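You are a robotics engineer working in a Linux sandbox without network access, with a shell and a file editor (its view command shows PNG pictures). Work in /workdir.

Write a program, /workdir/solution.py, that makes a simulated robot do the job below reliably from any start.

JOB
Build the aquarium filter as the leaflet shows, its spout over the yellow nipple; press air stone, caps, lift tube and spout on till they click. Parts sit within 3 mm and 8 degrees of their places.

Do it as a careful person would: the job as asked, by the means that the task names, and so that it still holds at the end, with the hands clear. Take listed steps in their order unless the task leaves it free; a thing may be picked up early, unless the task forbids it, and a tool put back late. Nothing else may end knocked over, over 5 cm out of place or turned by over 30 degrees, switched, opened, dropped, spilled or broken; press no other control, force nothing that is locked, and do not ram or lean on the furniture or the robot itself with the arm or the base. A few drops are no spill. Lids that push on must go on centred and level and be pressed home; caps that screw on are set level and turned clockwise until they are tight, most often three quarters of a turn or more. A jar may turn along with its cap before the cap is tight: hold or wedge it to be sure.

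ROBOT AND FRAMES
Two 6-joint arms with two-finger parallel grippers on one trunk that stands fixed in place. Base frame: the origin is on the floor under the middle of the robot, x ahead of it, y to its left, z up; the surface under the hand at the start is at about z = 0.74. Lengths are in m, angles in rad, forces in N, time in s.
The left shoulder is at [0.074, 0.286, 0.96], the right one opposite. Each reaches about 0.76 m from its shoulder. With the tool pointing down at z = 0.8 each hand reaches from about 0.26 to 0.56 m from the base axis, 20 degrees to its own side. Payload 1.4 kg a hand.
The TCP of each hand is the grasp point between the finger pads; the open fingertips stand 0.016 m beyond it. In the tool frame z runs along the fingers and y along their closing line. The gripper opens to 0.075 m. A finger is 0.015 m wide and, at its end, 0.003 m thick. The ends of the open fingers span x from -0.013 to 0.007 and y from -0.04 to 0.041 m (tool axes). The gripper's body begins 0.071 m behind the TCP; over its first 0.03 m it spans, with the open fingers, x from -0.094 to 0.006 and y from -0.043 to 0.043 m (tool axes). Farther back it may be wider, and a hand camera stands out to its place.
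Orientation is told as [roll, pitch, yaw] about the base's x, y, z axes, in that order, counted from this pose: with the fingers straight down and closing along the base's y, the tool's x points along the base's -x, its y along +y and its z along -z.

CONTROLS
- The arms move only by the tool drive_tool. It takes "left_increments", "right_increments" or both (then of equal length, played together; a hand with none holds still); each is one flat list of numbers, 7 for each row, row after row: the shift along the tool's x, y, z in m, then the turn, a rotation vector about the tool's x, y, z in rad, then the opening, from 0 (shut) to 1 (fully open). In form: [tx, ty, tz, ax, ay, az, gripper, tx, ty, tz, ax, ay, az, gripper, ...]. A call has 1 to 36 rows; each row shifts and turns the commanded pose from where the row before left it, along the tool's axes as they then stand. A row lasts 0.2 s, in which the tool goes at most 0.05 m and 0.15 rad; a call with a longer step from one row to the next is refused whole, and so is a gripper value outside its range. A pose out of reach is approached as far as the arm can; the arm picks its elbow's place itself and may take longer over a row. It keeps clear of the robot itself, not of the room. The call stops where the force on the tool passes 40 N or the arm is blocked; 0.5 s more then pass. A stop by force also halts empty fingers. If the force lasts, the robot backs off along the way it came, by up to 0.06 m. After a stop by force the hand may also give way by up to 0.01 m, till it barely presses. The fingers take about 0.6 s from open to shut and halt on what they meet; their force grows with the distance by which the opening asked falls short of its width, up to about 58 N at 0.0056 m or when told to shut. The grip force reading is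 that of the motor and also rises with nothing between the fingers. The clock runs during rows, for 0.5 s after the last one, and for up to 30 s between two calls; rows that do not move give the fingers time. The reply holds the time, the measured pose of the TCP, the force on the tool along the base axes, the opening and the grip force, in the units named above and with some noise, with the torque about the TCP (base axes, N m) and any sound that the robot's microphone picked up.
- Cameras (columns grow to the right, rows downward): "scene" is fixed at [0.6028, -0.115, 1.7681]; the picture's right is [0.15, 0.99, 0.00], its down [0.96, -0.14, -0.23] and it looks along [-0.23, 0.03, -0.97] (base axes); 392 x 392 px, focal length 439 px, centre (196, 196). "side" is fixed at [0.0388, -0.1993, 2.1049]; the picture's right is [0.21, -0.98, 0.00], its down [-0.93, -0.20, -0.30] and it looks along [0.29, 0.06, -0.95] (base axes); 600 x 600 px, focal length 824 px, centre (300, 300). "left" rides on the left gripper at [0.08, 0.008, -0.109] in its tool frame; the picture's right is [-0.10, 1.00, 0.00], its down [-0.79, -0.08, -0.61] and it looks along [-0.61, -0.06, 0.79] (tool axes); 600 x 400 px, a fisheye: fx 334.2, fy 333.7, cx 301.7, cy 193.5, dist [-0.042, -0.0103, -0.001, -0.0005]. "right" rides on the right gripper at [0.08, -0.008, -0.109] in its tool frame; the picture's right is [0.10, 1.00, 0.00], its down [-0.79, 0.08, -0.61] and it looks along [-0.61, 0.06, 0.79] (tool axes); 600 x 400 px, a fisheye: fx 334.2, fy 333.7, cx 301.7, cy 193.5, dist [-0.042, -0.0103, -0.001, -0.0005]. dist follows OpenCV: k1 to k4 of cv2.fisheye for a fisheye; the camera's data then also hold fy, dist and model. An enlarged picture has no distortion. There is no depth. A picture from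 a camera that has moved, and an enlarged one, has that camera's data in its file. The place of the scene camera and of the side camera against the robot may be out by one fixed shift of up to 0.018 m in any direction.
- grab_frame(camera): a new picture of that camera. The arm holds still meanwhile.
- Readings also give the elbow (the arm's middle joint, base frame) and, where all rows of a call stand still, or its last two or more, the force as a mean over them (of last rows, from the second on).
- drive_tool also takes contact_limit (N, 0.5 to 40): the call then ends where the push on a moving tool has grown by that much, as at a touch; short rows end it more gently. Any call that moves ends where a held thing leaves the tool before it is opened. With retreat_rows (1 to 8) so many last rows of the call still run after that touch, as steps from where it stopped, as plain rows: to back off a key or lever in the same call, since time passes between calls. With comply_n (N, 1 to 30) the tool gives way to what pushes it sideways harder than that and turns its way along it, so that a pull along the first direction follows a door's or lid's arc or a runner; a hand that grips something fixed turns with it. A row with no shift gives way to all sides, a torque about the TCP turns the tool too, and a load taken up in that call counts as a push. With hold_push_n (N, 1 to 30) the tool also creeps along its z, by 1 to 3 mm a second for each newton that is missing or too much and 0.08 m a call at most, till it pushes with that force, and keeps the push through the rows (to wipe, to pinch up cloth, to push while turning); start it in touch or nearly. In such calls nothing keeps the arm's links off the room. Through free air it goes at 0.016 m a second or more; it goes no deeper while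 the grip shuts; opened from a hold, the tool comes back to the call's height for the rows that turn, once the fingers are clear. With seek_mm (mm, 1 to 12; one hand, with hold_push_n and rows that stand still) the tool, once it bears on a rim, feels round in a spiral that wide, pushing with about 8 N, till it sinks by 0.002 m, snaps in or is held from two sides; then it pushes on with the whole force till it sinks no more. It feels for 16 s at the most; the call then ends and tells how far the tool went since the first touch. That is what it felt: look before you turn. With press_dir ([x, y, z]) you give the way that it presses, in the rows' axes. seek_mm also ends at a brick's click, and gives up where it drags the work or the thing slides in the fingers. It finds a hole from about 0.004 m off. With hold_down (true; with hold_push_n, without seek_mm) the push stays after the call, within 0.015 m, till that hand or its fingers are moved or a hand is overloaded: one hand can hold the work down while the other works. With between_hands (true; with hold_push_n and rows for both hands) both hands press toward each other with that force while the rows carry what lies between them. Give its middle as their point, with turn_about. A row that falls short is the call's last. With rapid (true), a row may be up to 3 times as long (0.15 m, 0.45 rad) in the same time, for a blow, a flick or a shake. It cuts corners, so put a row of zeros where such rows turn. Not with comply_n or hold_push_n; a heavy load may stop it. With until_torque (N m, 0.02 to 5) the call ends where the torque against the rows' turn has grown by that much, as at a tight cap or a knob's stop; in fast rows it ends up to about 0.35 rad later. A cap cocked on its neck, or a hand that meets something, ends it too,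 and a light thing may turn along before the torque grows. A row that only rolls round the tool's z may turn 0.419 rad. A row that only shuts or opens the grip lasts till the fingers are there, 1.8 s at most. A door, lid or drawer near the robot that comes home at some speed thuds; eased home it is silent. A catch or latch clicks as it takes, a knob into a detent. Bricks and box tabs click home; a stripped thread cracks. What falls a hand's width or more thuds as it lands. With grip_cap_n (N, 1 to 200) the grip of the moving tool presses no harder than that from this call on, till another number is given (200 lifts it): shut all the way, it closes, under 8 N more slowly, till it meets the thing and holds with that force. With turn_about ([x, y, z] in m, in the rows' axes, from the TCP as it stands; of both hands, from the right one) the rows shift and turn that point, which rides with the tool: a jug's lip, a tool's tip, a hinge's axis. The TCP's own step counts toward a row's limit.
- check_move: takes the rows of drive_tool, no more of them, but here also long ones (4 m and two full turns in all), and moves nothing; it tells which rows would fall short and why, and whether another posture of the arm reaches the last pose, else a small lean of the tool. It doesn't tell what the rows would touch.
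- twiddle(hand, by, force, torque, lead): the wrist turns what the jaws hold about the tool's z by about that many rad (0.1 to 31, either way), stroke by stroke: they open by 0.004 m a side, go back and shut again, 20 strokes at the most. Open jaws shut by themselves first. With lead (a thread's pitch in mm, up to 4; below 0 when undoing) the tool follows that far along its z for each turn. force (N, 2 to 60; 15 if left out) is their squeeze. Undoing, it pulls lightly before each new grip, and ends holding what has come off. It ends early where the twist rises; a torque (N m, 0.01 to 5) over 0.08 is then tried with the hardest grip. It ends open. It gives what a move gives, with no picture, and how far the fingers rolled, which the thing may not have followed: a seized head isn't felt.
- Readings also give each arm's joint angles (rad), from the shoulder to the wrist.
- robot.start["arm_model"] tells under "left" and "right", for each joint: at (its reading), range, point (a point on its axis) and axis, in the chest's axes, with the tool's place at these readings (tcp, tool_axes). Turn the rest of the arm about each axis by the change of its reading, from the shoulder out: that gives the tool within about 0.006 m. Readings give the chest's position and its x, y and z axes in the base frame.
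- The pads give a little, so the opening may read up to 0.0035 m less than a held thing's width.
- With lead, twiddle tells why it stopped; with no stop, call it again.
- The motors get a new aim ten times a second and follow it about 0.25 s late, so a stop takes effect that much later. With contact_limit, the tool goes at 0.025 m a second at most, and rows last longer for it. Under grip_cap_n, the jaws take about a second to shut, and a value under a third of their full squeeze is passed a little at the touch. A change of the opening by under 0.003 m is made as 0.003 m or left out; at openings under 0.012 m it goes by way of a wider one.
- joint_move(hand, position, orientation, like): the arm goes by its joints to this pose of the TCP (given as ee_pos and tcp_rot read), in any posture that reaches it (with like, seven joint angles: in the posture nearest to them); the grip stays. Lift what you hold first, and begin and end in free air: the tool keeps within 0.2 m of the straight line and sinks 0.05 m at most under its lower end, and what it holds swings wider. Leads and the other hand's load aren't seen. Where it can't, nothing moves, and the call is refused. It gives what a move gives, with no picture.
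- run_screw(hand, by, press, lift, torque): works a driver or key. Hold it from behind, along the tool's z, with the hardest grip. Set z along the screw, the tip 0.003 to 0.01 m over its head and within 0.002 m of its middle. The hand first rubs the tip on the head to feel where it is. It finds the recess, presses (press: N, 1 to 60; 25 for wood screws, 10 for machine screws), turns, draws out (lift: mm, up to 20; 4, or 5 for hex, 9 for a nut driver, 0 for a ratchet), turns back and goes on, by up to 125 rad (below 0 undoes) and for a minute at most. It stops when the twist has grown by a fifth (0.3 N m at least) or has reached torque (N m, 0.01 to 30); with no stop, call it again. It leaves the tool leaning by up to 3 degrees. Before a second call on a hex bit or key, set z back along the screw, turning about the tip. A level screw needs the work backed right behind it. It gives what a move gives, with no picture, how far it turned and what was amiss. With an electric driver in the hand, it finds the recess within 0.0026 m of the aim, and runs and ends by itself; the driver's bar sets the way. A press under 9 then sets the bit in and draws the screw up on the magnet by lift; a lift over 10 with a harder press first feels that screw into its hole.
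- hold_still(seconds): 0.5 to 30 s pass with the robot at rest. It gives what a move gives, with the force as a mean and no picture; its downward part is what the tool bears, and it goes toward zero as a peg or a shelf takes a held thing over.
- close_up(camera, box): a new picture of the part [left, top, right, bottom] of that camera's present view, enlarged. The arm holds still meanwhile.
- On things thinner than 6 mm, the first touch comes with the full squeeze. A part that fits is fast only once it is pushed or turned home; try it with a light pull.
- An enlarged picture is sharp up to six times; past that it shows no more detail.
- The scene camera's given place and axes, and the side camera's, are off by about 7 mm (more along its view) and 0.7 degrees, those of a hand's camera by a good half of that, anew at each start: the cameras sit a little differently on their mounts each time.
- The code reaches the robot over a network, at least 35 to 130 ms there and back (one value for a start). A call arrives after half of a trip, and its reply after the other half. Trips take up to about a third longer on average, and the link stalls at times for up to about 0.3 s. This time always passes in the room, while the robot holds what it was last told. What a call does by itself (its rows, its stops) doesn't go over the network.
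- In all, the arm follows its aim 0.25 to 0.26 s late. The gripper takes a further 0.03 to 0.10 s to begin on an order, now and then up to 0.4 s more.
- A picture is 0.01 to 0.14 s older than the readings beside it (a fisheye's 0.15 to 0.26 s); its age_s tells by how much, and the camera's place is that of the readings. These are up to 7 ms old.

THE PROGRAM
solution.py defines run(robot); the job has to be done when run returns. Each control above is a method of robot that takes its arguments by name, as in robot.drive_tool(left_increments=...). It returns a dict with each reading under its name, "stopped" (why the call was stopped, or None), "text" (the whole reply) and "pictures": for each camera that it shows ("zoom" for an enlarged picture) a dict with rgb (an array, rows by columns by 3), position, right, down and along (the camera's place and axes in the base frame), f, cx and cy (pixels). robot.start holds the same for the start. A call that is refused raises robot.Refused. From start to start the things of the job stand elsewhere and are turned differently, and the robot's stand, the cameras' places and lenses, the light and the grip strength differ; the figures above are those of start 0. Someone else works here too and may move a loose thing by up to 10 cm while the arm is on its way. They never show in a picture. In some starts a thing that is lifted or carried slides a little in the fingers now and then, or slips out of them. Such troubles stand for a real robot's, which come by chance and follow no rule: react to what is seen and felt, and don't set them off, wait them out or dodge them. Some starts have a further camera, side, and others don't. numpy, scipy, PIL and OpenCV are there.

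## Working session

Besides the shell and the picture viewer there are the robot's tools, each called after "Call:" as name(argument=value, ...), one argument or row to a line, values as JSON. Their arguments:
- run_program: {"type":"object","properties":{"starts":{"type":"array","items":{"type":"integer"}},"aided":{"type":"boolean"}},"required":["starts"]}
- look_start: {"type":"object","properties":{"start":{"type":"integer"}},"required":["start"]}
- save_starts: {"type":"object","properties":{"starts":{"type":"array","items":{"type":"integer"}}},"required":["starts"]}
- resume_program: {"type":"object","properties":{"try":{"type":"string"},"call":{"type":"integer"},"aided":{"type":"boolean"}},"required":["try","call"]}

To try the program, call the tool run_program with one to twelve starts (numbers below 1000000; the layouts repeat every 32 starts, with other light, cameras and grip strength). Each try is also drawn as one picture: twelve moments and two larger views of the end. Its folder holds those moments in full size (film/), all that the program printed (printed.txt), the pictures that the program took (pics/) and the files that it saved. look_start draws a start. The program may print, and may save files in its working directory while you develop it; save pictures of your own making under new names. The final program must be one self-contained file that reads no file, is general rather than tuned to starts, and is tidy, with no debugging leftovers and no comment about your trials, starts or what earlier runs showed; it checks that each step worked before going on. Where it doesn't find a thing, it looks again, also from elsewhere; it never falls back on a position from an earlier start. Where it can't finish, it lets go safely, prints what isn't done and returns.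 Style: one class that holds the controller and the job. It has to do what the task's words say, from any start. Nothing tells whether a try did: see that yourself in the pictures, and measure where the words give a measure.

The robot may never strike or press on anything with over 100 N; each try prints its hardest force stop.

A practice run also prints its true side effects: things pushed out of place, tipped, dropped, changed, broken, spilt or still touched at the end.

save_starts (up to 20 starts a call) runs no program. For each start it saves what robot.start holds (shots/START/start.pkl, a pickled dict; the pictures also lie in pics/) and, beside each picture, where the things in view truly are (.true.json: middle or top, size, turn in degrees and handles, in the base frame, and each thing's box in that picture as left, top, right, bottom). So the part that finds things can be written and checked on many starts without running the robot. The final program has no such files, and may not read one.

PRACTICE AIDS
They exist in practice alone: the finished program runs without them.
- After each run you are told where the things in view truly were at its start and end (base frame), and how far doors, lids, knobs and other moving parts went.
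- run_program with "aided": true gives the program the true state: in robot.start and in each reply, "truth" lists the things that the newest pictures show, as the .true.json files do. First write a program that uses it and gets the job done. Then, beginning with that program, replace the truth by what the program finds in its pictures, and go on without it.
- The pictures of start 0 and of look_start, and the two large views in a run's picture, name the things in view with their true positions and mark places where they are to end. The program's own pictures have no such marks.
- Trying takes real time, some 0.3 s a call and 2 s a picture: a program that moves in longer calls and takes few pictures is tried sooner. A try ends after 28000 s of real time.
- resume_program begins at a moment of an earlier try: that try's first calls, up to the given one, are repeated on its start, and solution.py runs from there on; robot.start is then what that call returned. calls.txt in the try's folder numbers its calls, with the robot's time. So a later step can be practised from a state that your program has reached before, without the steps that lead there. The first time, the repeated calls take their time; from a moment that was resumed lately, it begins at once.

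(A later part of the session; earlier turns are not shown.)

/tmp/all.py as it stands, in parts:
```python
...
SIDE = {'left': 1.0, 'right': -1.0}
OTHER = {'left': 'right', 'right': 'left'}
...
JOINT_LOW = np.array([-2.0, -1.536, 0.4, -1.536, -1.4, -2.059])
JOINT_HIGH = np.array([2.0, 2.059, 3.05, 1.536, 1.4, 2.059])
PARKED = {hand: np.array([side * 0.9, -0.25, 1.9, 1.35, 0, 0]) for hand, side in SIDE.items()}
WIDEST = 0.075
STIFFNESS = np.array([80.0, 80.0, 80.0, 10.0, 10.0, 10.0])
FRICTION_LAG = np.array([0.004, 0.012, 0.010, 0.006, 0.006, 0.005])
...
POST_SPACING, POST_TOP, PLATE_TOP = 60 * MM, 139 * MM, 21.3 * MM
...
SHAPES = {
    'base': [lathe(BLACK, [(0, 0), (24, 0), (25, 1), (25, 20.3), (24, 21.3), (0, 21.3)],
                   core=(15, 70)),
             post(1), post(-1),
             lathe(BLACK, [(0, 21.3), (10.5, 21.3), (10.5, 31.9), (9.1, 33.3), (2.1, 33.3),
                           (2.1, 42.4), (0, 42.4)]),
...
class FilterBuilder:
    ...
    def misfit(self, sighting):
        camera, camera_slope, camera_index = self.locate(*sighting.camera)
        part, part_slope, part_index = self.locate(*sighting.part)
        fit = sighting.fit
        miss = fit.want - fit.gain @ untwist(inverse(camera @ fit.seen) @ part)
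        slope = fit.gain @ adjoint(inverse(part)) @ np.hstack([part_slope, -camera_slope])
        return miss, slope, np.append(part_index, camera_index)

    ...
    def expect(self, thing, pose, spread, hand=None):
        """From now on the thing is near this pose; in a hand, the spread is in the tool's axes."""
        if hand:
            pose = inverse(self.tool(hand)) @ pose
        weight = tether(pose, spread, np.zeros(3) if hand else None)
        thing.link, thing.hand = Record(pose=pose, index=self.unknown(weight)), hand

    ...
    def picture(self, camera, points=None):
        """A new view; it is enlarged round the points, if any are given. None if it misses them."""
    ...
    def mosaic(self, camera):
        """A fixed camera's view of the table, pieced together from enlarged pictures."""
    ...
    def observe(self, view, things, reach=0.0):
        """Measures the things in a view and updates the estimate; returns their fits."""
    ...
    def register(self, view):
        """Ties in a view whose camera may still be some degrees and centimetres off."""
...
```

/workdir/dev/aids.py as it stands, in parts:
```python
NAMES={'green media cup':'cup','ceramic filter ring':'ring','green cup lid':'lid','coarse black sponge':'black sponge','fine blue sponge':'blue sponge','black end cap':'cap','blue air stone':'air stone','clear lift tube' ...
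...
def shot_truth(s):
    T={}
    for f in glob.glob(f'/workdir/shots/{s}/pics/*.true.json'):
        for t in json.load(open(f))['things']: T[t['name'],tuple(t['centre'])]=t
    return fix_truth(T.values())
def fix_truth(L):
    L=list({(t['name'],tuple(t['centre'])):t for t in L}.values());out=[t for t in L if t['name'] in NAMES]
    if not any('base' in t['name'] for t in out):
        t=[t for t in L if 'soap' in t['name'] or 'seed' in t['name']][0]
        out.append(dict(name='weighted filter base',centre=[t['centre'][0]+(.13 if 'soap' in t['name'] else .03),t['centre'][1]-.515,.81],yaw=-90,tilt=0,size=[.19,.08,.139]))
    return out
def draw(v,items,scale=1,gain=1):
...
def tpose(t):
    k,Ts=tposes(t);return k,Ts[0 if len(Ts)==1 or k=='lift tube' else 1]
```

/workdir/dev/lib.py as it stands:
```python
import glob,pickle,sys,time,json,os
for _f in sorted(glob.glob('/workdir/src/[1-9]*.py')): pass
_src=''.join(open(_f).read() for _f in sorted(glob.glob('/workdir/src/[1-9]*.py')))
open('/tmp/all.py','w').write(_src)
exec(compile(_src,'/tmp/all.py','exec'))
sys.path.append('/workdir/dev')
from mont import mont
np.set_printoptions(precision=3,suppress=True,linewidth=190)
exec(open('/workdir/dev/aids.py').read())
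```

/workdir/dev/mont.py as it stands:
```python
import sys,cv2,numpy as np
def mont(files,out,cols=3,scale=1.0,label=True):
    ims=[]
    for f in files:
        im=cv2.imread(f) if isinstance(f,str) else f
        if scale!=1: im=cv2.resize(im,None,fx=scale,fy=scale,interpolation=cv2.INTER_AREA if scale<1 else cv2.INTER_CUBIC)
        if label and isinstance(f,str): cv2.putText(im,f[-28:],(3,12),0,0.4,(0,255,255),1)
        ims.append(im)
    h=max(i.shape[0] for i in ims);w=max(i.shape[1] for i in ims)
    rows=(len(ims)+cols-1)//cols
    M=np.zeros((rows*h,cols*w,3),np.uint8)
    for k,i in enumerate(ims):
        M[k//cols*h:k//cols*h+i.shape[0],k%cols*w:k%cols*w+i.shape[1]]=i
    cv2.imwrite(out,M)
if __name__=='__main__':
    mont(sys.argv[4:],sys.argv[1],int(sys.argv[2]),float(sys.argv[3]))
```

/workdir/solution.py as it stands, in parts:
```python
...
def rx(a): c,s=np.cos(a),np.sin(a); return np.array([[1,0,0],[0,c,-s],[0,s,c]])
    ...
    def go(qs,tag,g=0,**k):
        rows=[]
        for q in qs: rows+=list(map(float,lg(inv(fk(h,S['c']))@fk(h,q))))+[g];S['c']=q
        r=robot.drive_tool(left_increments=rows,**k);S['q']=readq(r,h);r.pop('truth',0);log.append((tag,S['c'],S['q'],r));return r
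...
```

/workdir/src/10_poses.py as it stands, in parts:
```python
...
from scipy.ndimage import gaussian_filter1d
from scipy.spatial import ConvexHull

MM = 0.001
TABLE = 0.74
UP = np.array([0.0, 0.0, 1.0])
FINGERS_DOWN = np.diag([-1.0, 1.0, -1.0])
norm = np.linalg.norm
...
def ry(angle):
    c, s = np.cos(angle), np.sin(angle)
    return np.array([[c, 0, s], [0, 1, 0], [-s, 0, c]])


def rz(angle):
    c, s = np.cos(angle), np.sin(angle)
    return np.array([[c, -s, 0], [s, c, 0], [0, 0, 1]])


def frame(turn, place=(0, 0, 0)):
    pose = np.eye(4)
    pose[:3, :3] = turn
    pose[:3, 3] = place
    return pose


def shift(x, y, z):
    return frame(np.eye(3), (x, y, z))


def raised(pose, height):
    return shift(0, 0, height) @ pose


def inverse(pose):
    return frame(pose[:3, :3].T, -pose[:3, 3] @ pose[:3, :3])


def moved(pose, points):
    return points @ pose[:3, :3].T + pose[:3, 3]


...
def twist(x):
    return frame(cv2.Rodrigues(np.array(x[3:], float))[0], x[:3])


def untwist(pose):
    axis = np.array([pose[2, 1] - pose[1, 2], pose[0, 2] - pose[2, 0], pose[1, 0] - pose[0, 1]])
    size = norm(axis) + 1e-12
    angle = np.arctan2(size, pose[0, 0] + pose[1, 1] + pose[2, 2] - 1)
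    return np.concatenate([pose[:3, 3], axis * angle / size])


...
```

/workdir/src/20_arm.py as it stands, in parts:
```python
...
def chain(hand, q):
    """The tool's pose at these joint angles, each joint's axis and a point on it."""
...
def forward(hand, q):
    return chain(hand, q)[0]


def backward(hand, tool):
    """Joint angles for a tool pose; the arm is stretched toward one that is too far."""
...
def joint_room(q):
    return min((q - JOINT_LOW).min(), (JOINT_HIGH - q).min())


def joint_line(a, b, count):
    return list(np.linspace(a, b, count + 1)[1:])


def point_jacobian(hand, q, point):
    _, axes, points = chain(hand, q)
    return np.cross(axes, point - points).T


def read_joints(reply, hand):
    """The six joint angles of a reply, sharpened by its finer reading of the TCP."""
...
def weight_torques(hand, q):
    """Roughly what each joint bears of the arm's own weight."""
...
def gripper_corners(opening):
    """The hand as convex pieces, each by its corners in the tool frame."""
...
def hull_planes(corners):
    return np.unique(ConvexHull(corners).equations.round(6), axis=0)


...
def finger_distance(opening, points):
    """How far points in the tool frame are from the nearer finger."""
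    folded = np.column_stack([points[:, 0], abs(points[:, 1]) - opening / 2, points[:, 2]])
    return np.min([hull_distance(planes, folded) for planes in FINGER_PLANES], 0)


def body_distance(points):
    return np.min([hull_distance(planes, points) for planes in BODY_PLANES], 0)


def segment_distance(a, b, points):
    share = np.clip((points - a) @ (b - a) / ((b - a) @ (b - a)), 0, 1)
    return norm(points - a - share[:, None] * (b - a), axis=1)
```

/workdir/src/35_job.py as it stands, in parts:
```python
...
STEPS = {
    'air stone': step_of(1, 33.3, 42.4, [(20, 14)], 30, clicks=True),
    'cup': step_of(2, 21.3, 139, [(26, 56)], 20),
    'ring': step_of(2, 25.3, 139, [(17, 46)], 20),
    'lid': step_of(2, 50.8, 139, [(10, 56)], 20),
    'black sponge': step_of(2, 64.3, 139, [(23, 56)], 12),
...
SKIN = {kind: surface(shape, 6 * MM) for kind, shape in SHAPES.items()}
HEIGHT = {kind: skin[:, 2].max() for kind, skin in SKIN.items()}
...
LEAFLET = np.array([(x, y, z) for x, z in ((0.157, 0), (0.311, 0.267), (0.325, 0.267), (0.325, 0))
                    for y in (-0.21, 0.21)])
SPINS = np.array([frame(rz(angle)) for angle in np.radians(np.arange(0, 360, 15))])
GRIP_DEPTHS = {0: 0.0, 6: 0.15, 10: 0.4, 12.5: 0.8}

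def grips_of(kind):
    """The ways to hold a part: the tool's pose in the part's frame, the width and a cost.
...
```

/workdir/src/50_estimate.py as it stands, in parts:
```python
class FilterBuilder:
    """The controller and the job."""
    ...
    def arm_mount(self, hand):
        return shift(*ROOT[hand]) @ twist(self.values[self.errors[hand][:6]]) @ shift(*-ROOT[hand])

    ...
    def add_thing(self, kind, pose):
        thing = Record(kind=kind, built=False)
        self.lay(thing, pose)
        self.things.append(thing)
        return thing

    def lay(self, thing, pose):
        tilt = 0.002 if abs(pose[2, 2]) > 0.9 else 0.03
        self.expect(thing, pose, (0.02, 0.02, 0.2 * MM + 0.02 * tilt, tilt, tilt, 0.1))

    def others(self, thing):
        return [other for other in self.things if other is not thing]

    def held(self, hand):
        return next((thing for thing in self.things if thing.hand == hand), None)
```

```bash
cd /workdir; cat > src/60_move.py <<'EOF'
    # ------------------------------------------------------------ moving

    def note(self, reply):
        for hand, arm in self.arms.items():
            arm.q, arm.opening = read_joints(reply, hand), reply[hand + '_gripper_width']
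            arm.force = np.array(reply[hand + '_contact_force'])
        self.clicks += 'click' in reply['text']
        return reply

    def joints_for(self, hand, tool):
        """The joint readings at which the tool truly has this pose."""
        errors = self.values[self.errors[hand]]
        q = backward(hand, inverse(self.arm_mount(hand)) @ tool) - errors[6:12]
        return q - errors[12:18] * weight_torques(hand, q) if joint_room(q) > 0 else q

    def tool_at(self, hand, q):
        errors = self.values[self.errors[hand]]
        sag = errors[12:18] * weight_torques(hand, q)
        return self.arm_mount(hand) @ forward(hand, q + errors[6:12] + sag)

    def relax(self, hand):
        """Makes the place where the arm stands its commanded pose."""
        arm = self.arms[hand]
        arm.aim, tool = arm.q, forward(hand, arm.q)
        turn = Rotation.from_matrix(tool[:3, :3] @ FINGERS_DOWN).as_euler('xyz')
        self.note(self.robot.joint_move(hand=hand, position=tool[:3, 3].tolist(),
                                        orientation=turn.tolist()))

    def drive(self, hand, aims, opening=None, **options):
        """Commands these joint angles, one set a row."""
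        arm = self.arms[hand]
        arm.order = arm.order if opening is None else opening
        for first in range(0, len(aims), 36):
            batch = [arm.aim, *aims[first:first + 36]]
            poses = [forward(hand, q) for q in batch]
            rows = [[*untwist(inverse(a) @ b), arm.order / WIDEST] for a, b in zip(poses, poses[1:])]
            options[hand + '_increments'] = np.ravel(rows).tolist()
            reply = self.note(self.robot.drive_tool(**options))
            arm.aim = batch[-1]
            if reply['stopped']:
                self.relax(hand)
                raise RuntimeError(f"the {hand} arm stopped: {reply['stopped']}")

    def follow(self, hand, path, speed=1.0, opening=None):
        """Runs smoothly through joint angles, with each joint led by what friction holds back."""
        arm = self.arms[hand]
        path = np.clip([arm.q, *path], JOINT_LOW - (0, 0, 0.1, 0, 0, 0), JOINT_HIGH)
        poses = [forward(hand, q) for q in path]
        steps = [untwist(inverse(a) @ b) for a, b in zip(poses, poses[1:])]
        lengths = np.maximum([max(norm(s[:3]) / 0.035, norm(s[3:]) / 0.11) for s in steps],
                             abs(np.diff(path, axis=0)).max(1) / 0.18) + 1e-9
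        count = int(lengths.sum() / speed + 2.5)
        pace = np.minimum(np.minimum(np.arange(1, count + 1), np.arange(count, 0, -1)), 2.5)
        rows = np.transpose([np.interp(np.cumsum(pace) / pace.sum() * lengths.sum(),
                                       np.append(0, np.cumsum(lengths)), joint) for joint in path.T])
        lead, mark, heading, aims = arm.aim - arm.q, arm.q, np.zeros(6), []
        for q in [*rows, rows[-1]]:
            turning = abs(q - mark) > 0.001
            heading, mark = np.where(turning, np.sign(q - mark), heading), np.where(turning, q, mark)
            change = np.select([heading > 0, heading < 0], arm.lag, np.clip(lead, *arm.lag[::-1])) - lead
            lead = lead + change / max(1, abs(change).sum() / 0.035)
            aims.append(q + lead)
        before = arm.q
        self.drive(hand, aims, opening)
        for lag, sign in zip(arm.lag, (1, -1)):
            ran = (heading == sign) & (abs(arm.q - before) + abs(rows[-1] - arm.q) > 0.002)
            felt = sign * np.clip(sign * (arm.aim - arm.q), -FRICTION_LAG, 2.5 * FRICTION_LAG)
            lag[ran] += 0.6 * (felt - lag)[ran]

    def straight(self, hand, goal, speed=0.5, opening=None):
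        start = self.tool(hand)
        step = untwist(inverse(start) @ goal)
        count = int(norm(step[:3]) / 0.01 + norm(step[3:]) / 0.1) + 1
        slack = self.arms[hand].q - self.joints_for(hand, start)
        self.follow(hand, [self.joints_for(hand, start @ twist(step * (i + 1) / count)) + slack
                           for i in range(count)], speed, opening)

    def settle(self, hand, goal, tolerance, point=np.zeros(3), height_matters=1.0):
        """Goes straight to a pose and corrects till a point of the tool frame is at its place."""
        for _ in range(5):
            self.straight(hand, goal, 0.3)
            miss = (moved(goal, point) - moved(self.tool(hand), point)) * (1, 1, height_matters)
            if norm(miss) < tolerance:
                break
        return norm(miss)

    def set_fingers(self, hand, opening, **options):
        self.drive(hand, [self.arms[hand].aim] * 3, opening, **options)

    def obstacles(self, hand, own=None):
        """Points on all that a hand has to keep off, each with an extra distance to keep."""
        clouds = [(moved(self.pose(thing), SKIN[thing.kind]), 0)
                  for thing in self.others(own) if thing.hand != hand]
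        if self.leaflet:
            clouds.append((self.leaflet.points, 6 * MM))
        other = OTHER[hand]
        joints, tool = chain(other, self.arms[other].q)[2], self.tool(other)
        clouds += [(np.linspace(a, b, 6), 0.05) for a, b in zip(joints[1:4], joints[2:5])]
        clouds.append((moved(tool, np.vstack(gripper_corners(self.arms[other].opening))), 0.02))
        return Record(points=np.vstack([points for points, _ in clouds]),
                      pads=np.concatenate([np.full(len(points), pad) for points, pad in clouds]))

    def route_room(self, hand, path, world):
        """The room round the hand and its load at each point of a path."""
        arm, load = self.arms[hand], self.held(hand)
        opening = arm.opening if load else WIDEST
        corners = np.vstack(gripper_corners(opening))
        if load:
            hold = inverse(self.tool(hand)) @ self.pose(load)
            corners = np.vstack([corners, moved(hold, SKIN[load.kind])])
        rooms = []
        for q in path:
            tool = self.tool_at(hand, q)
            rooms.append(min(hand_room(hand, q, tool, opening, world), free_height(tool, corners)))
            if load:
                rooms[-1] = min(rooms[-1], part_room(load.kind, tool @ hold, world))
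        return np.array(rooms)

    def route(self, hand, goal):
        """The shortest of some detours to the goal's joint angles that keeps off everything."""
        start, world = self.arms[hand].q, self.obstacles(hand)

        def detours(q):
            tool = self.tool_at(hand, q)
            lifted = [np.clip(self.joints_for(hand, raised(tool @ shift(0, 0, -back), up)),
                              JOINT_LOW, JOINT_HIGH)
                      for up, back in ((0.03, 0), (0.07, 0), (0.13, 0), (0.05, 0.06))]
            drawn_in = np.append(q[0], PARKED[hand][1:])
            return [[q], *([q, via] for via in lifted), [q, drawn_in], [q, lifted[1], drawn_in]]

        routes = [a + b[::-1] for a, b in itertools.product(detours(start), detours(goal))]
        best = -np.inf, None
        for stops in sorted(routes, key=lambda stops: norm(np.diff(stops, axis=0), axis=1).sum()):
            path = [start] + [q for a, b in zip(stops, stops[1:])
                              for q in joint_line(a, b, int(norm(b - a) / 0.06) + 1)]
            rooms = self.route_room(hand, path, world)
            tcp = np.array([forward(hand, q)[:3, 3] for q in path])
            wanted = np.minimum(*(rooms[end] - 2 * MM + 0.15 * norm(tcp - tcp[end], axis=1)
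                                  for end in (0, -1)))
            best = max(best, ((rooms - np.minimum(wanted, 0.02)).min(), path), key=lambda b: b[0])
            if best[0] >= 0:
                break
        if best[0] < -0.015:
            raise RuntimeError(f'no free way for the {hand} hand')
        return best[1][1:]

    def travel(self, hand, goal, opening=None):
        if abs(goal - self.arms[hand].q).max() > 0.02:
            self.follow(hand, self.route(hand, goal), opening=opening)
        elif opening is not None:
            self.set_fingers(hand, opening)

    def park(self, hand):
        if abs(PARKED[hand] - self.arms[hand].q).max() > 0.1:
            self.travel(hand, PARKED[hand])

EOF
cat >> src/35_job.py <<'EOF'
def hand_room(hand, q, tool, opening, world):
    """The least distance of a hand and its forearm from the obstacles, up to 3 cm."""
    local = moved(inverse(tool), world.points)
    near = (abs(local - (0.005, 0, -0.092)) - world.pads[:, None] < (0.13, 0.09, 0.14)).all(1)
    gaps = np.minimum(finger_distance(opening, local[near]), body_distance(local[near]))
    room = (gaps - world.pads[near]).min(initial=0.03)
    joints = chain(hand, q)[2]
    tall = world.points[:, 2] + world.pads > joints[2:5, 2].min() - 0.08
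    for a, b in zip(joints[2:4], joints[3:5]):
        gaps = segment_distance(a, b, world.points[tall]) - world.pads[tall] - 0.05
        room = gaps.min(initial=room)
    return room


def part_room(kind, pose, world):
    """The least distance of the cylinder round a part from the obstacles."""
    local = moved(inverse(pose), world.points)
    aside = norm(local[:, :2], axis=1) - norm(SKIN[kind][:, :2], axis=1).max()
    beyond = abs(local[:, 2] - HEIGHT[kind] / 2) - HEIGHT[kind] / 2
    return (np.maximum(aside, beyond) - world.pads).min()


def free_height(tool, corners):
    """How far the lowest of a tool's corners is above the table; for one pose or for many."""
    return (tool[..., 2, :3] @ corners.T).min(-1) + tool[..., 2, 3] - TABLE


def strain(q):
    """How awkward a posture is; infinite where the arm cannot take it."""
    room = joint_room(q)
    return 0.06 / room + 0.15 * q[4] ** 2 + 0.08 * q[5] ** 2 if room > 0.03 else np.inf


def rests_of(kind):
    """The ways in which a part can rest, each with the number of its turns worth telling apart."""
    turns = {'base': 48, 'spout': 24}.get(kind, 1)
    ways = [(np.eye(3), turns)]
    if kind in ('air stone', 'cup', 'lid', 'cap', 'spout'):
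        ways.append((ry(np.pi), turns))
    if kind == 'spout':
        ways += [(ry(np.pi / 2) @ rz(side * (np.pi / 2 + 0.175)), 24) for side in (1, -1)]
    elif kind == 'lift tube':
        ways.append((ry(np.pi / 2 + 0.032), 90))
    elif kind not in ('base', 'lid'):
        ways.append((ry(np.pi / 2), 16))
    return [(frame(turn, (TABLE - (SKIN[kind] @ turn[2]).min()) * UP
                   - (1, 1, 0) * turn[:, 2] * HEIGHT[kind] / 2), count) for turn, count in ways]


GRIPS = {kind: grips_of(kind) for kind in STEPS}
RESTS = {kind: rests_of(kind) for kind in SHAPES}


EOF
sed -i 's/^from scipy.spatial import ConvexHull/from scipy.spatial import ConvexHull\nfrom scipy.spatial.transform import Rotation/' src/10_poses.py
cat > src/65_plan.py <<'EOF'
    # ------------------------------------------------------------ choosing grips

    def seat(self, kind, side):
        return self.pose(self.base) @ shift(0, side * POST_SPACING, STEPS[kind].seat)

    def way_on_table(self, hand, kind, grip, pose, world):
        """The best way to take or to leave a resting part in this grip, or None."""
        tools = pose @ grip.poses
        heights = free_height(tools, grip.corners)
        usable = (heights > 1.2 * MM) & (tools[:, 2, 2] < -0.5) & (abs(tools[:, 2, 1]) < 0.55)
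        ways = []
        for hold, tool, height in zip(grip.poses[usable], tools[usable], heights[usable]):
            q = self.joints_for(hand, tool)
            cost = strain(q) + 4 * abs(tool[2, 1]) + np.exp(-height / (2 * MM))
            if cost < np.inf and moved(tool, grip.corners)[:, 0].min() > 0.15:
                ways.append(Record(hand=hand, grip=grip, hold=hold, tool=tool, q=q, cost=cost))
        best = None
        for way in sorted(ways, key=lambda way: way.cost):
            if best and best.cost < way.cost:
                break
            own = moved(inverse(way.hold), SKIN[kind])
            if finger_distance(grip.width, own).min() < -MM or body_distance(own).min() < 5 * MM:
                continue
            room = min(hand_room(hand, way.q, raised(way.tool, up), grip.gape, world)
                       for up in (0, 0.02, HOVER))
            room = min(room, free_height(way.tool, grip.corners[grip.corners[:, 2] < -0.02]))
            way.cost += (1.5 * np.exp(-room / (5 * MM))
                         + 0.3 * strain(self.joints_for(hand, raised(way.tool, HOVER))))
            if room > 2 * MM and way.cost < (best.cost if best else np.inf):
                best = way
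        return best

    def way_on_seat(self, hand, kind, grip, seat, world):
        """The best way to set a part on in this grip, or None.

        A part that slides down a post may have to be let go somewhat above its seat.
        """
        step = STEPS[kind]
        above = step.entry - step.seat + 0.015
        ways = []
        for hold, tool in zip(grip.poses, seat @ grip.poses):
            cost = strain(self.joints_for(hand, raised(tool, above))) if tool[2, 2] < 0.1 else np.inf
            if cost < np.inf:
                ways.append(Record(hand=hand, grip=grip, hold=hold, tool=tool,
                                   cost=cost + (2 if step.clicks else 0.5) * (1 + tool[2, 2])))
        best = None
        for way in sorted(ways, key=lambda way: way.cost):
            for way.fall in np.arange(0, MM if step.clicks else min(0.06, above - 0.035), 0.004):
                if best and best.cost < way.cost + 30 * way.fall:
                    break
                tool = raised(way.tool, way.fall)
                q = self.joints_for(hand, tool)
                room = min(hand_room(hand, q, tool, grip.gape, world),
                           hand_room(hand, q, tool, grip.width, world),
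                           free_height(tool, grip.corners))
                cost = way.cost + 30 * way.fall + 0.5 * strain(q) + 1.5 * np.exp(-room / (4 * MM))
                if room > 2.5 * MM and cost < (best.cost if best else np.inf):
                    best = Record(**{**vars(way), 'cost': cost})
        return best

    def plan(self, thing, seat):
        """How to take a thing and where to: its seat or, failing that, a handier resting place."""
        kind, pose = thing.kind, self.pose(thing)
        worlds = {hand: self.obstacles(hand, thing, parked=True) for hand in SIDE}

        def on_table(pose, choices):
            ways = {(hand, i): self.way_on_table(hand, kind, GRIPS[kind][i], pose, worlds[hand])
                    for hand, i in choices}
            return {choice: way for choice, way in ways.items() if way}

        def on_seat(choices):
            ways = {(hand, i): self.way_on_seat(hand, kind, GRIPS[kind][i], seat, worlds[hand])
                    for hand, i in choices}
            return {choice: way for choice, way in ways.items() if way}

        def cheapest(takes, leaves, rest=None):
            return min((Record(take=takes[choice], leave=way, rest=rest,
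                               cost=takes[choice].cost + way.cost + way.grip.cost)
                        for choice, way in leaves.items() if choice in takes),
                       key=lambda move: move.cost, default=Record(cost=np.inf))

        choices = list(itertools.product(SIDE, range(len(GRIPS[kind]))))
        takes = on_table(pose, choices)
        best = cheapest(takes, on_seat(takes))
        if best.cost < 8 or not takes:
            return best
        seatings = on_seat(choices)
        for place in self.spare_places(worlds['left']):
            for rest in rest_poses(kind, place):
                if part_room(kind, rest, worlds['left']) < 0.012:
                    continue
                onward = cheapest(on_table(rest, seatings), seatings).cost + 2
                if onward < best.cost:
                    move = cheapest(takes, on_table(rest, takes), rest)
                    move.cost += onward
                    best = min(best, move, key=lambda move: move.cost)
            if best.cost < 9:
                break
        return best

    def spare_places(self, world):
        """Free places on the table round the base, the roomiest first."""
        places = moved(self.pose(self.base), np.array(list(itertools.product(
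            np.arange(-0.16, 0.09, 0.03), np.arange(-0.27, 0.28, 0.03), [0]))))
        places = places[abs(places[:, 1]) < 0.2]
        low = world.points[world.points[:, 2] < TABLE + 0.06, :2]
        rooms = [min(norm(low - place[:2], axis=1).min(), 0.09) - 0.1 * norm(place[:2] - (0.36, 0))
                 for place in places]
        chosen = []
        for place in places[np.argsort(rooms)[::-1]]:
            if len(chosen) < 8 and all(norm(place - other) > 0.05 for other in chosen):
                chosen.append(place)
        return chosen

EOF
python3 - <<'EOF'
s=open('/workdir/src/35_job.py').read()
s=s.replace("GRIP_DEPTHS =","HOVER = 0.045\nGRIP_DEPTHS =")
s=s.replace('''GRIPS = {''','''def rest_poses(kind, place):
    """The poses in which a part may be put down at a place, to be taken anew."""
    return [frame(rz(angle), place * (1, 1, 0)) @ rest for rest, count in RESTS[kind]
            if abs(rest[2, 2]) < 0.5 or rest[2, 2] > 0 and kind not in ('air stone', 'lift tube')
            for angle in np.arange(min(count, 8)) * np.pi / 4]


GRIPS = {''')
open('/workdir/src/35_job.py','w').write(s)
s=open('/workdir/src/60_move.py').read()
s=s.replace('''    def obstacles(self, hand, own=None):''','''    def obstacles(self, hand, own=None, parked=False):''')
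s=s.replace('''        joints, tool = chain(other, self.arms[other].q)[2], self.tool(other)
''','''        q = PARKED[other] if parked else self.arms[other].q
        joints, tool = chain(other, q)[2], self.tool_at(other, q)
''')
open('/workdir/src/60_move.py','w').write(s)
s=open('/workdir/src/50_estimate.py').read()
s=s.replace('''    def lay(self''','''    def add_leaflet(self):
        corners = moved(self.pose(self.base), LEAFLET)
        face = np.linspace(np.linspace(*corners[:2], 30), np.linspace(*corners[2:4], 30), 40)
        foot = np.linspace(corners[:2], corners[6:], 20)
        self.leaflet = Record(planes=hull_planes(corners) - (0, 0, 0, 3 * MM),
                              points=np.vstack([*face, *foot]))

    def lay(self''')
open('/workdir/src/50_estimate.py','w').write(s)
EOF
cat > dev/t_plan.py <<'EOF'
exec(open('/workdir/dev/lib.py').read())
def desc(w):
    h=w.hold;return '%s a%.0f'%(w.hand[0],np.degrees(np.arctan2(-h[2,0],-h[2,2])))
for s in map(int,sys.argv[1:]):
    st=pickle.load(open(f'shots/{s}/start.pkl','rb'));B=FilterBuilder(Record(start=st))
    for t in shot_truth(s):
        k,T=tpose(t)
        if k=='air stone': T[2,3]=.747
        if k=='lift tube': T=frame(rz(np.arctan2(T[1,2],T[0,2]))@RESTS[k][1][0][:3,:3],[*T[:2,3],RESTS[k][1][0][2,3]])
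        th=B.add_thing(k,T)
        if k=='base': B.base=th;B.add_leaflet()
    t0=time.time();out=[]
    for k,step in STEPS.items():
        for side in ((1,-1) if step.count==2 else (0,)):
            th=max([t for t in B.things if t.kind==k and not t.built],key=lambda t:B.pose(t)[1,3]*side);seat=B.seat(k,side)
            for _ in range(3):
                m=B.plan(th,seat)
                if m.cost==np.inf: out.append(k[:4]+' FAIL');break
                out.append('%s %s %.1f %s'%(k[:4],desc(m.take),m.cost,'RELAY' if m.rest is not None else 'f%.0f'%(m.leave.fall*1e3)))
                if m.rest is None: break
                B.lay(th,m.rest)
            B.lay(th,seat);th.built=True
    print(s,'%.0fs'%(time.time()-t0),'|'.join(o for o in out if len(sys.argv)<6 or 'RELAY' in o or 'FAIL' in o or float(o.split()[-2])>6),flush=True)
EOF
python3 dev/t_plan.py 0 1 2 3
```

```text
0 59s air  r a-85 6.9 RELAY|air  l a65 3.4 f0|cup l a45 1.0 f12|cup r a-25 1.0 f0|ring r a25 1.8 f40|ring r a25 1.9 f36|lid l a25 1.8 f16|lid r a15 1.5 f16|blac r a25 0.6 f0|blac r a15 0.6 f0|blue r a25 1.0 f4|blue r a15 1.0 f0|cap r a15 1.8 f0|cap r a15 1.9 f0|lift r a75 2.5 f0|spou r a-65 6.6 f0
1 42s air  FAIL|cup l a45 1.0 f12|cup r a45 1.1 f12|ring l a45 2.1 f40|ring r a15 1.8 f36|lid r a15 1.6 f16|lid r a15 1.5 f16|blac l a35 0.7 f0|blac r a15 0.5 f0|blue l a35 1.1 f8|blue r a15 0.9 f0|cap r a15 1.9 f0|cap r a5 1.7 f0|lift r a65 2.1 f0|spou r a-65 5.7 f0
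2 50s air  l a105 8.6 RELAY|air  r a65 4.3 f0|cup l a45 1.3 f12|cup r a45 1.3 f8|ring l a15 1.8 f36|ring l a35 1.8 f40|lid l a15 1.6 f16|lid l a15 1.7 f16|blac l a25 0.6 f0|blac r a35 0.6 f0|blue l a15 0.9 f8|blue r a25 1.0 f4|cap l a15 1.8 f0|cap l a15 1.9 f0|lift l a75 4.0 f0|spou FAIL
3 24s air  r a65 4.1 f0|cup r a45 1.1 f12|cup r a45 1.1 f12|ring l a35 1.8 f40|ring r a25 1.8 f40|lid l a25 1.7 f16|lid r a25 1.7 f16|blac l a35 0.9 f0|blac r a35 0.6 f0|blue l a25 1.0 f4|blue r a35 1.0 f8|cap l a25 2.2 f0|cap r a25 2.1 f0|lift FAIL|spou l a-180 8.5 RELAY|spou r a65 4.9 f0
```

```bash
cd /workdir; cat > src/70_work.py <<'EOF'
    # ------------------------------------------------------------ handling

    def survey(self, hand):
        """Looks over the table from several postures, which teaches the arm's errors."""
        side, middle, views = SIDE[hand], self.pose(self.base)[1, 3] / 2, []
        for x, y, z, heading, tilt, lean in SURVEY:
            turn = rz(side * heading) @ ry(-tilt) @ rx(side * lean) @ FINGERS_DOWN
            q = self.joints_for(hand, frame(turn, (x, middle + side * y, TABLE + z)))
            self.travel(hand, np.clip(q, JOINT_LOW + 0.1, JOINT_HIGH - 0.1), WIDEST)
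            views.append(self.picture(hand))
            self.register(views[-1])
        self.park(hand)
        return views

    def skin(self, thing):
        return moved(self.pose(thing), SKIN[thing.kind])

    def look(self, camera, points=None):
        view = self.picture(camera, points)
        if view:
            view.fits = dict(zip(map(id, self.things), self.observe(view, self.things, 5 * MM)))
        return view

    def take(self, thing, way):
        hand, step = way.hand, STEPS[thing.kind]
        self.park(OTHER[hand])
        self.travel(hand, self.joints_for(hand, raised(way.tool, HOVER)), way.grip.gape)
        self.look(hand)
        self.straight(hand, raised(self.pose(thing) @ way.hold, 0.015))
        self.look(hand, self.skin(thing))
        self.settle(hand, raised(self.pose(thing) @ way.hold, 0.005), 2 * MM)
        self.settle(hand, self.pose(thing) @ way.hold, MM)
        self.set_fingers(hand, 0, grip_cap_n=step.squeeze)
        off = untwist(inverse(self.tool(hand)) @ self.pose(thing) @ way.hold) * (1, 0, 1, 0, 1, 0)
        self.expect(thing, self.tool(hand) @ twist(off) @ inverse(way.hold),
                    (MM, 0.4 * MM, MM, 0.015, 0.02, 0.015), hand)
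        self.straight(hand, raised(self.tool(hand), HOVER))
        self.look(hand, self.skin(thing))

    def tool_to_put(self, thing, pose):
        """The tool's pose that brings the thing in it to a pose, with the least spin."""
        now = self.pose(thing)
        if thing.kind != 'spout':
            turn = pose[:3, :3].T @ now[:3, :3]
            pose = pose @ frame(rz(np.arctan2(turn[1, 0] - turn[0, 1], turn[0, 0] + turn[1, 1])))
        return pose @ inverse(now) @ self.tool(thing.hand)

    def bring(self, thing, pose, tolerance):
        foot = (inverse(self.tool(thing.hand)) @ self.pose(thing))[:3, 3]
        return self.settle(thing.hand, self.tool_to_put(thing, pose), tolerance, foot, 0.3)

    def put_down(self, thing, way, rest):
        hand = thing.hand
        self.travel(hand, self.joints_for(hand, raised(way.tool, HOVER)))
        self.look(hand)
        self.bring(thing, raised(rest, 0.006), 3 * MM)
        self.straight(hand, self.tool_to_put(thing, raised(rest, -MM)))
        pose = self.pose(thing)
        self.set_fingers(hand, way.grip.gape)
        self.lay(thing, frame(rest[:3, :3], (*pose[:2, 3], rest[2, 3])))
        self.straight(hand, raised(self.tool(hand), HOVER))
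        self.look(hand)

    def lean(self, hand, point, force, rows=3):
        """Pushes a point of the hand straight down with this force, and not at all sideways."""
        arm = self.arms[hand]
        tool, read = self.tool(hand), forward(hand, arm.q)
        errors = self.values[self.errors[hand]]
        mount = self.arm_mount(hand)
        slope = point_jacobian(hand, arm.q + errors[6:12], moved(inverse(mount), point))
        aim = arm.q - force * mount[2, :3] @ slope / STIFFNESS
        self.drive(hand, joint_line(arm.aim, aim, max(rows, int(abs(aim - arm.aim).sum() / 0.09) + 1)))

EOF
cat >> src/35_job.py <<'EOF'
# Where a hand looks from: x, y (to its own side), height, heading, forward tilt and side lean.
SURVEY = [(0.28, 0.24, 0.28, -0.2, -0.1, 0.0), (0.46, 0.30, 0.25, -0.4, 0.5, 0.3),
          (0.48, 0.32, 0.20, -1.7, 0.1, 0.4), (0.40, 0.18, 0.24, -1.3, 0.4, -0.1),
          (0.38, 0.08, 0.23, 0.7, 0.1, -0.2), (0.30, 0.04, 0.24, -0.4, 0.3, 0.0),
          (0.28, 0.20, 0.14, -0.3, 0.6, -0.2)]


EOF
cat > dev/hooks.py <<'EOF'

import pickle,time,glob,json,os,traceback
np.set_printoptions(precision=1,suppress=True,linewidth=190)
LOG=open('log.txt','w');T0=time.time();CALLS=[0,0]
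def log(*a): print('[%d p%d %.0fs]'%(CALLS[0],CALLS[1],time.time()-T0),*a,file=LOG,flush=True)
class Spy:
    def __init__(s,r): s.r=r;s.start=r.start;s.Refused=r.Refused;s.truth=r.start.get('truth');s.last=r.start
    def __getattr__(s,n):
        def f(**k):
            r=getattr(s.r,n)(**k);CALLS[0]+=1;CALLS[1]+=bool(r.get('pictures'))
            if r.get('truth'): s.truth=r['truth']
            if 'time' in r: s.last=r
            ex=[l for l in r['text'].split('\n') if not l.startswith(('left_','right_','time','chest','left joints','right joints'))]
            if r.get('stopped') or ex and not r.get('pictures'): log('   TEXT',n,r.get('stopped'),ex)
            return r
        return f
def wrap(name):
    old=getattr(FilterBuilder,name)
    def deco(f): setattr(FilterBuilder,name,lambda s,*a,**k:f(s,lambda:old(s,*a,**k),*a,**k))
    return deco
@wrap('look')
def _(s,go,camera,points=None,**k):
    A=s.tool(camera) if camera in SIDE else np.eye(4);v=go()
    if v is None: log('look',camera,'none');return v
    d=((s.tool(camera) if camera in SIDE else A)-A)[:3,3]*1e3
    chi={id(x.fit):(s.misfit(x)[0]**2).sum() for x in s.sightings if x.camera[0] is v.link}
    log('look',camera,d,' '.join('%s%s:%.2f/%.0f%%/%.0f'%('*' if t.hand else '+' if t.built else '',t.kind[:4],f.match,f.share*100,chi.get(id(f),-1)) for t in s.things for f in [v.fits.get(id(t))] if f and (t.hand or t is s.base or f.match<.5 or chi.get(id(f),0)>25 or points is not None)))
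    cv2.imwrite('v%03d.jpg'%CALLS[1],draw(v,[(t.kind,s.pose(t)) for t in s.things],1,190));return v
@wrap('settle')
def _(s,go,*a,**k):
    n=CALLS[0];r=go();log('  settle tol %.1f miss %.1f in %d'%(a[2]*1e3,r*1e3,CALLS[0]-n));return r
def save(s,tag):
    r=s.robot;s.robot=None;pickle.dump((vars(s),CALLS),open('ck_%s.pkl'%tag,'wb'));s.robot=r;log('CHECKPOINT',tag)
def load(robot,path):
    s=FilterBuilder.__new__(FilterBuilder);d,c=pickle.load(open(path,'rb'));vars(s).update(d);CALLS[:]=c;s.robot=robot;return s
def rel_truth(s,kind):
    s.robot.grab_frame(camera='scene');L=fix_truth(s.robot.truth);b=np.array([t for t in L if 'base' in t['name']][0]['centre']);b[2]=.74
    return [((np.array(t['centre'])-b)*1e3,t['tilt'],t['foot_top_z']) for t in L if NAMES[t['name']]==kind and norm((t['centre']-b)[:2])<.075],b*1e3
EOF
cat > dev/x1.py <<'EOF'
def run(robot):
    robot=Spy(robot);B=FilterBuilder(robot)
    for t in fix_truth(robot.start['truth']):
        k,T=tpose(t)
        if k=='air stone': T[2,3]=.747
        th=B.add_thing(k,T)
        if k=='base': B.base=th;B.add_leaflet()
    for h in SIDE: B.relax(h)
    for h in SIDE: B.park(h)
    for c in B.fixed_cameras: v=B.mosaic(c);B.register(v);cv2.imwrite('mosaic_%s.jpg'%c,draw(v,[(t.kind,B.pose(t)) for t in B.things],1,190))
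    for h in SIDE: B.survey(h);log(h,B.values[B.errors[h]]*1e3)
    for k,step in STEPS.items():
        for side in ((1,-1) if step.count==2 else (0,)):
            save(B,k[:4].strip()+str(side))
            th=max([t for t in B.things if t.kind==k and not t.built],key=lambda t:B.pose(t)[1,3]*side)
            while True:
                m=B.plan(th,B.seat(k,side));log('PLAN',k,m.cost,m.take.hand,m.rest is not None);B.take(th,m.take);log('width',B.arms[m.take.hand].opening)
                if m.rest is None: break
                B.put_down(th,m.leave,m.rest)
            h=th.hand;w=m.leave;up=step.entry-step.seat;arm=B.arms[h]
            at=lambda z:raised(B.seat(k,side),z)
            def rep(tag): log('   ',tag,(inverse(at(0))@B.pose(th))[:3,3]*1e3,'tilt',np.degrees(B.pose(th)[:2,2]),'F',arm.force,'w %.4f'%arm.opening)
            B.travel(h,B.joints_for(h,raised(w.tool,up+.015)));B.look(h);rep('hover')
            B.bring(th,at(up+.008),1.5*MM)
            zone=np.vstack([B.skin(th),moved(at(up-.025),SKIN[k])])
            B.look(h,zone);rep('own')
            if step.clicks:
                for c in B.fixed_cameras: B.look(c,np.vstack([B.skin(th),B.skin(B.base)]));rep(c)
            B.bring(th,at(up+.003),.5*MM if step.clicks else MM);rep('aligned')
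            if step.clicks: log(rel_truth(B,k))
            for d in(.001,.005,.009): B.straight(h,B.tool_to_put(th,at(up-d)));rep('in %.0f'%((up-d)*1e3))
            if up>.02: B.straight(h,B.tool_to_put(th,at(w.fall+.012)),.3);rep('down');B.straight(h,B.tool_to_put(th,at(w.fall)),.3);rep('down')
            if step.clicks:
                B.look(h,zone);B.set_fingers(h,0,grip_cap_n=200);n=B.clicks
                for F in(2,4,7,10,13,16,19,22,25,28):
                    B.lean(h,B.pose(th)[:3,3],F);rep('press %d'%F)
                    if B.clicks>n: break
                B.lean(h,B.pose(th)[:3,3],0);rep('relaxed')
            B.set_fingers(h,w.grip.gape);B.expect(th,at(0),(MM,MM,3*MM,.02,.02,.05));th.built=True
            B.straight(h,raised(B.tool(h)@shift(0,0,-.02),.02));B.look(h);rep('placed');log(rel_truth(B,k))
    for h in SIDE: B.park(h)
EOF
cat > dev/mk.sh <<'EOF'
#!/bin/bash
cd /workdir
if [ -z "$1" ]; then cat src/[1-9]*.py > solution.py; else cat src/[1-9]*.py dev/hooks.py dev/aids.py dev/$1.py > solution.py; fi
EOF
chmod +x dev/mk.sh; dev/mk.sh x1; python3 - <<'EOF'
exec(open('/workdir/dev/lib.py').read())
for mid in(-.08,.045,.08):
  for x,y,z,heading,tilt,lean in SURVEY:
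    print(backward('left',frame(rz(heading)@ry(-tilt)@rx(lean)@FINGERS_DOWN,(x,y+mid,TABLE+z))).round(2))
EOF
```

```text
[-0.5   0.21  1.45  1.57  0.03 -0.3 ]
[-0.31  0.21  1.62  0.79 -0.26  0.08]
[-0.22  0.25  1.77  0.72  0.06  1.45]
[-0.46  0.4   1.33  1.21  0.36  0.83]
[-0.68  0.48  1.27  1.17 -0.06 -1.36]
[-0.97  0.48  1.22  1.19 -0.16 -0.54]
[-0.64 -0.26  2.55  0.22  0.   -0.28]
[-0.1   0.07  1.62  1.55 -0.01  0.1 ]
[ 0.04  0.13  1.72  0.72 -0.07  0.39]
[0.13 0.23 1.78 0.76 0.19 1.77]
[-0.14  0.29  1.48  1.31  0.41  1.17]
[-0.39  0.22  1.63  1.07  0.   -1.08]
[-0.74  0.09  1.73  1.05 -0.1  -0.32]
[-0.04 -0.45  2.65  0.41  0.34  0.23]
[ 0.03  0.06  1.63  1.55 -0.02  0.23]
[ 0.14  0.14  1.7   0.72 -0.02  0.47]
[0.22 0.26 1.74 0.79 0.22 1.86]
[-0.04  0.29  1.48  1.35  0.41  1.28]
[-0.29  0.17  1.68  1.06  0.03 -0.99]
[-0.65 -0.    1.82  1.03 -0.07 -0.24]
[ 0.16 -0.42  2.62  0.47  0.44  0.41]
```

Call:
run_program(
  starts=[0],
  aided=true,
)

```text
start 0: the program crashed; ended at 166 s after 117 calls; force stops 0; side effects: sf stone is still touched; picture: runs/009_start0/film.png
truly, at the start (base frame, m): green media cup middle [0.549, 0.071, 0.758], turned -92.0 degrees; ceramic filter ring middle [0.341, 0.164, 0.752], turned 55.0 degrees; green cup lid middle [0.599, 0.232, 0.747], turned -97.0 degrees; coarse black sponge middle [0.383, -0.101, 0.757], turned -92.0 degrees; fine blue sponge middle [0.465, 0.075, 0.752], turned -55.0 degrees; green media cup middle [0.36, -0.417, 0.758], turned -64.0 degrees; ceramic filter ring middle [0.593, -0.179, 0.752], turned -88.0 degrees; green cup lid middle [0.27, 0.076, 0.747], turned -74.0 degrees; coarse black sponge middle [0.315, -0.214, 0.757], turned 158.0 degrees; fine blue sponge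 middle [0.333, -0.306, 0.752], turned -83.0 degrees; black end cap middle [0.36, 0.028, 0.748], turned -26.0 degrees; black end cap middle [0.584, -0.241, 0.748], turned -56.0 degrees; blue air stone middle [0.405, -0.324, 0.747], turned 0.0 degrees; clear lift tube middle [0.49, -0.309, 0.755], turned -75.0 degrees; green outlet spout middle [0.575, -0.345, 0.755], turned 158.0 degrees; weighted filter base middle [0.48, -0.11, 0.81], turned -90.0 degrees
truly, at the end (base frame, m): green media cup middle [0.549, 0.071, 0.758], turned -92.0 degrees; ceramic filter ring middle [0.341, 0.164, 0.752], turned 55.0 degrees; green cup lid middle [0.599, 0.232, 0.747], turned -97.0 degrees; coarse black sponge middle [0.383, -0.101, 0.757], turned -92.0 degrees; fine blue sponge middle [0.465, 0.075, 0.752], turned -55.0 degrees; green media cup middle [0.36, -0.417, 0.758], turned -64.0 degrees; ceramic filter ring middle [0.593, -0.179, 0.752], turned -88.0 degrees; green cup lid middle [0.27, 0.076, 0.747], turned -74.0 degrees; coarse black sponge middle [0.315, -0.214, 0.757], turned 158.0 degrees; fine blue sponge middle [0.333, -0.306, 0.752], turned -83.0 degrees; black end cap middle [0.36, 0.028, 0.748], turned -26.0 degrees; black end cap middle [0.584, -0.241, 0.748], turned -56.0 degrees; blue air stone middle [0.478, -0.109, 0.789], turned 161.0 degrees; clear lift tube middle [0.49, -0.309, 0.755], turned -75.0 degrees; green outlet spout middle [0.575, -0.345, 0.755], turned 158.0 degrees; weighted filter base middle [0.478, -0.109, 0.81], turned -91.0 degrees
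Traceback (most recent call last):
  File "solution.py", line 1430, in run
    B.lean(h,B.pose(th)[:3,3],F);rep('press %d'%F)
    ~~~~~~^^^^^^^^^^^^^^^^^^^^^^
  File "solution.py", line 1322, in lean
    self.drive(hand, joint_line(arm.aim, aim, max(rows, int(abs(aim - arm.aim).sum() / 0.09) + 1)))
    ~~~~~~~~~~^^^^^^^^^^^^^^^^^^^^^^^^^^^^^^^^^^^^^^^^^^^^^^^^^^^^^^^^^^^^^^^^^^^^^^^^^^^^^^^^^^^^^
  File "solution.py", line 1021, in drive
    raise RuntimeError(f"the {hand} arm stopped: {reply['stopped']}")
RuntimeError: the left arm stopped: stopped in row 3 (left hand): the arm was blocked; the commanded pose is now the measured one
```

```bash
cd /workdir; cut -c1-200 runs/009_start0/log.txt | head -150
```

```text
[42 p30 52s] left [ -1.5   0.9  -1.8   4.1 -21.5   0.8   6.    9.5   0.5  -0.8  25.3  20.    0.    0.3   1.1   5.3   3.7   0.   -2.3  -0.7  -0.1  -1.   -1.8  -0.6  -0.9   3.9  -4.5   1.2   2.3   2.8]
[57 p37 83s] right [-16.3  -1.6   3.2  -4.7  -8.9   1.2   8.5  -8.1  10.  -86.7  10.7 -10.3   0.    0.4   1.3   2.    3.2   0.3  -2.6   0.4   0.1  -1.3  -1.4  -1.6   1.2  -0.8  -7.2  -2.7   0.5  -0.6]
[57 p37 83s] CHECKPOINT air0
[57 p37 87s] PLAN air stone 6.909667177771867 right True
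[59 p38 92s] look right [-0.9 -1.6 -0.3] base:0.64/94%/41
[61 p39 94s] look right [ 1.8  0.8 -0.3] air :0.74/100%/6
[62 p39 95s]   settle tol 2.0 miss 1.1 in 1
[63 p39 96s]   settle tol 1.0 miss 0.6 in 1
[66 p40 101s] look right [-0.4  0.2 -0.1] *air :0.57/27%/0
[66 p40 101s] width 0.0133
[68 p41 106s] look right [0.2 0.2 0.8] ring:0.47/31%/2 *air :0.91/25%/3 base:0.72/73%/27
[69 p41 109s]   settle tol 3.0 miss 0.3 in 1
[73 p42 114s] look right [ 0.1 -0.9 -0.5] ring:0.28/20%/-1 base:0.71/68%/18
[73 p42 114s] PLAN air stone 3.3119291350939717 left False
[76 p43 121s] look left [ 0.4 -1.9 -1.4] base:0.51/44%/59
[78 p44 124s] look left [ 0.1  0.6 -2.1] air :0.82/100%/3
[79 p44 125s]   settle tol 2.0 miss 0.6 in 1
[84 p44 128s]   settle tol 1.0 miss 2.1 in 5
[87 p45 134s] look left [ 1.  -0.1 -2.4] *air :0.64/60%/43
[87 p45 134s] width 0.013
[89 p46 143s] look left [ 0.4 -2.   4.2] blac:0.73/55%/40 cap:0.36/57%/-1 *air :0.52/57%/105 lift:0.44/90%/2 base:0.36/74%/-1
[89 p46 143s]     hover [ 0.4 -3.8 31.2] tilt [ 2.4 -0.6] F [ 0.5 -1.2  1.3] w 0.0130
[94 p46 152s]   settle tol 1.5 miss 0.2 in 5
[95 p47 153s] look left [-0.3  1.6  1. ] blac:0.65/3%/865 ring:0.70/42%/1 cap:0.66/28%/176 *air :0.62/62%/309 base:0.62/40%/34
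[95 p47 153s]     own [-1.2  2.8 17.5] tilt [-1.1 -0.3] F [ 0.4  0.5 -2.8] w 0.0130
[96 p48 154s] look scene [0. 0. 0.] ring:0.94/41%/6 cap:0.91/31%/2 *air :0.67/59%/5 base:0.49/85%/92
[96 p48 154s]     scene [-1.8  3.4 17.7] tilt [-0.9 -0.3] F [ 0.4  0.5 -2.8] w 0.0130
[97 p49 155s] look side [0. 0. 0.] blac:0.85/68%/0 ring:0.69/100%/1 *air :0.98/17%/2 base:0.66/48%/18
[97 p49 155s]     side [-1.9  3.7 17.8] tilt [-1.  -0.1] F [ 0.4  0.5 -2.8] w 0.0130
[102 p49 162s]   settle tol 0.5 miss 2.0 in 5
[102 p49 162s]     aligned [-1.9  0.1 10.1] tilt [ 0.3 -0.5] F [0.3 0.5 1.9] w 0.0130
[103 p50 162s] ([(array([-1.,  0., 61.]), 2, [0.786, 0.816])], array([ 480., -110.,  740.]))
[104 p50 164s]     in 8 [-1.1  0.9  5.3] tilt [ 0.3 -0.5] F [-1.1  0.3  2.1] w 0.0130
[105 p50 165s]     in 4 [1.  0.2 5.7] tilt [-0.1  0.2] F [-2.9  2.2  2.2] w 0.0130
[106 p50 167s]     in 0 [1.7 1.  4.6] tilt [-0.1  0.2] F [-5.7  5.7  4.9] w 0.0130
[107 p51 168s] look left [-0.8 -1.9  1.2] blac:0.78/8%/95 ring:0.65/16%/1 cap:0.24/25%/-1 *air :0.63/64%/45 base:0.61/37%/20
[109 p51 172s]     press 2 [-0.   0.2  4.5] tilt [-1.   0.1] F [-0.5  0.2  2.6] w 0.0127
[110 p51 174s]     press 4 [-1.   0.1  1.8] tilt [-0.7 -0.1] F [0.4 0.6 3.1] w 0.0127
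[111 p51 176s]     press 7 [-4.  -1.5 -1.7] tilt [-0.3 -0.5] F [ 1.1 -0.4  6. ] w 0.0127
[112 p51 177s]     press 10 [-3.8  0.5 -4.7] tilt [ 0.2 -0.6] F [-0.4  1.5 10.1] w 0.0127
[113 p51 179s]     press 13 [-6.2 -1.4 -6. ] tilt [ 0.5 -0.6] F [-1.2  1.3 12.9] w 0.0127
[114 p51 181s]    TEXT drive_tool None ['heard: snap']
[114 p51 181s]     press 16 [-6.8 -0.5 -9.3] tilt [ 0.8 -0.8] F [-0.5  1.2 15.1] w 0.0127
[115 p51 183s]     press 19 [ -7.7   0.9 -11.5] tilt [ 1.2 -1. ] F [-0.2  1.  19. ] w 0.0127
[116 p51 186s]    TEXT drive_tool stopped in row 3 (left hand): the arm was blocked; the commanded pose is now the measured one ['stops so far: 1', 'stopped in row 3 (left hand): the arm was blocked; 
[117 p51 187s]    TEXT joint_move None ['stops so far: 1']
```

```bash
cd /workdir/runs/009_start0; python3 ../../dev/mont.py /tmp/m.png 3 1 v043.jpg v044.jpg v045.jpg v046.jpg v047.jpg v051.jpg
```

```text
(no output)
```

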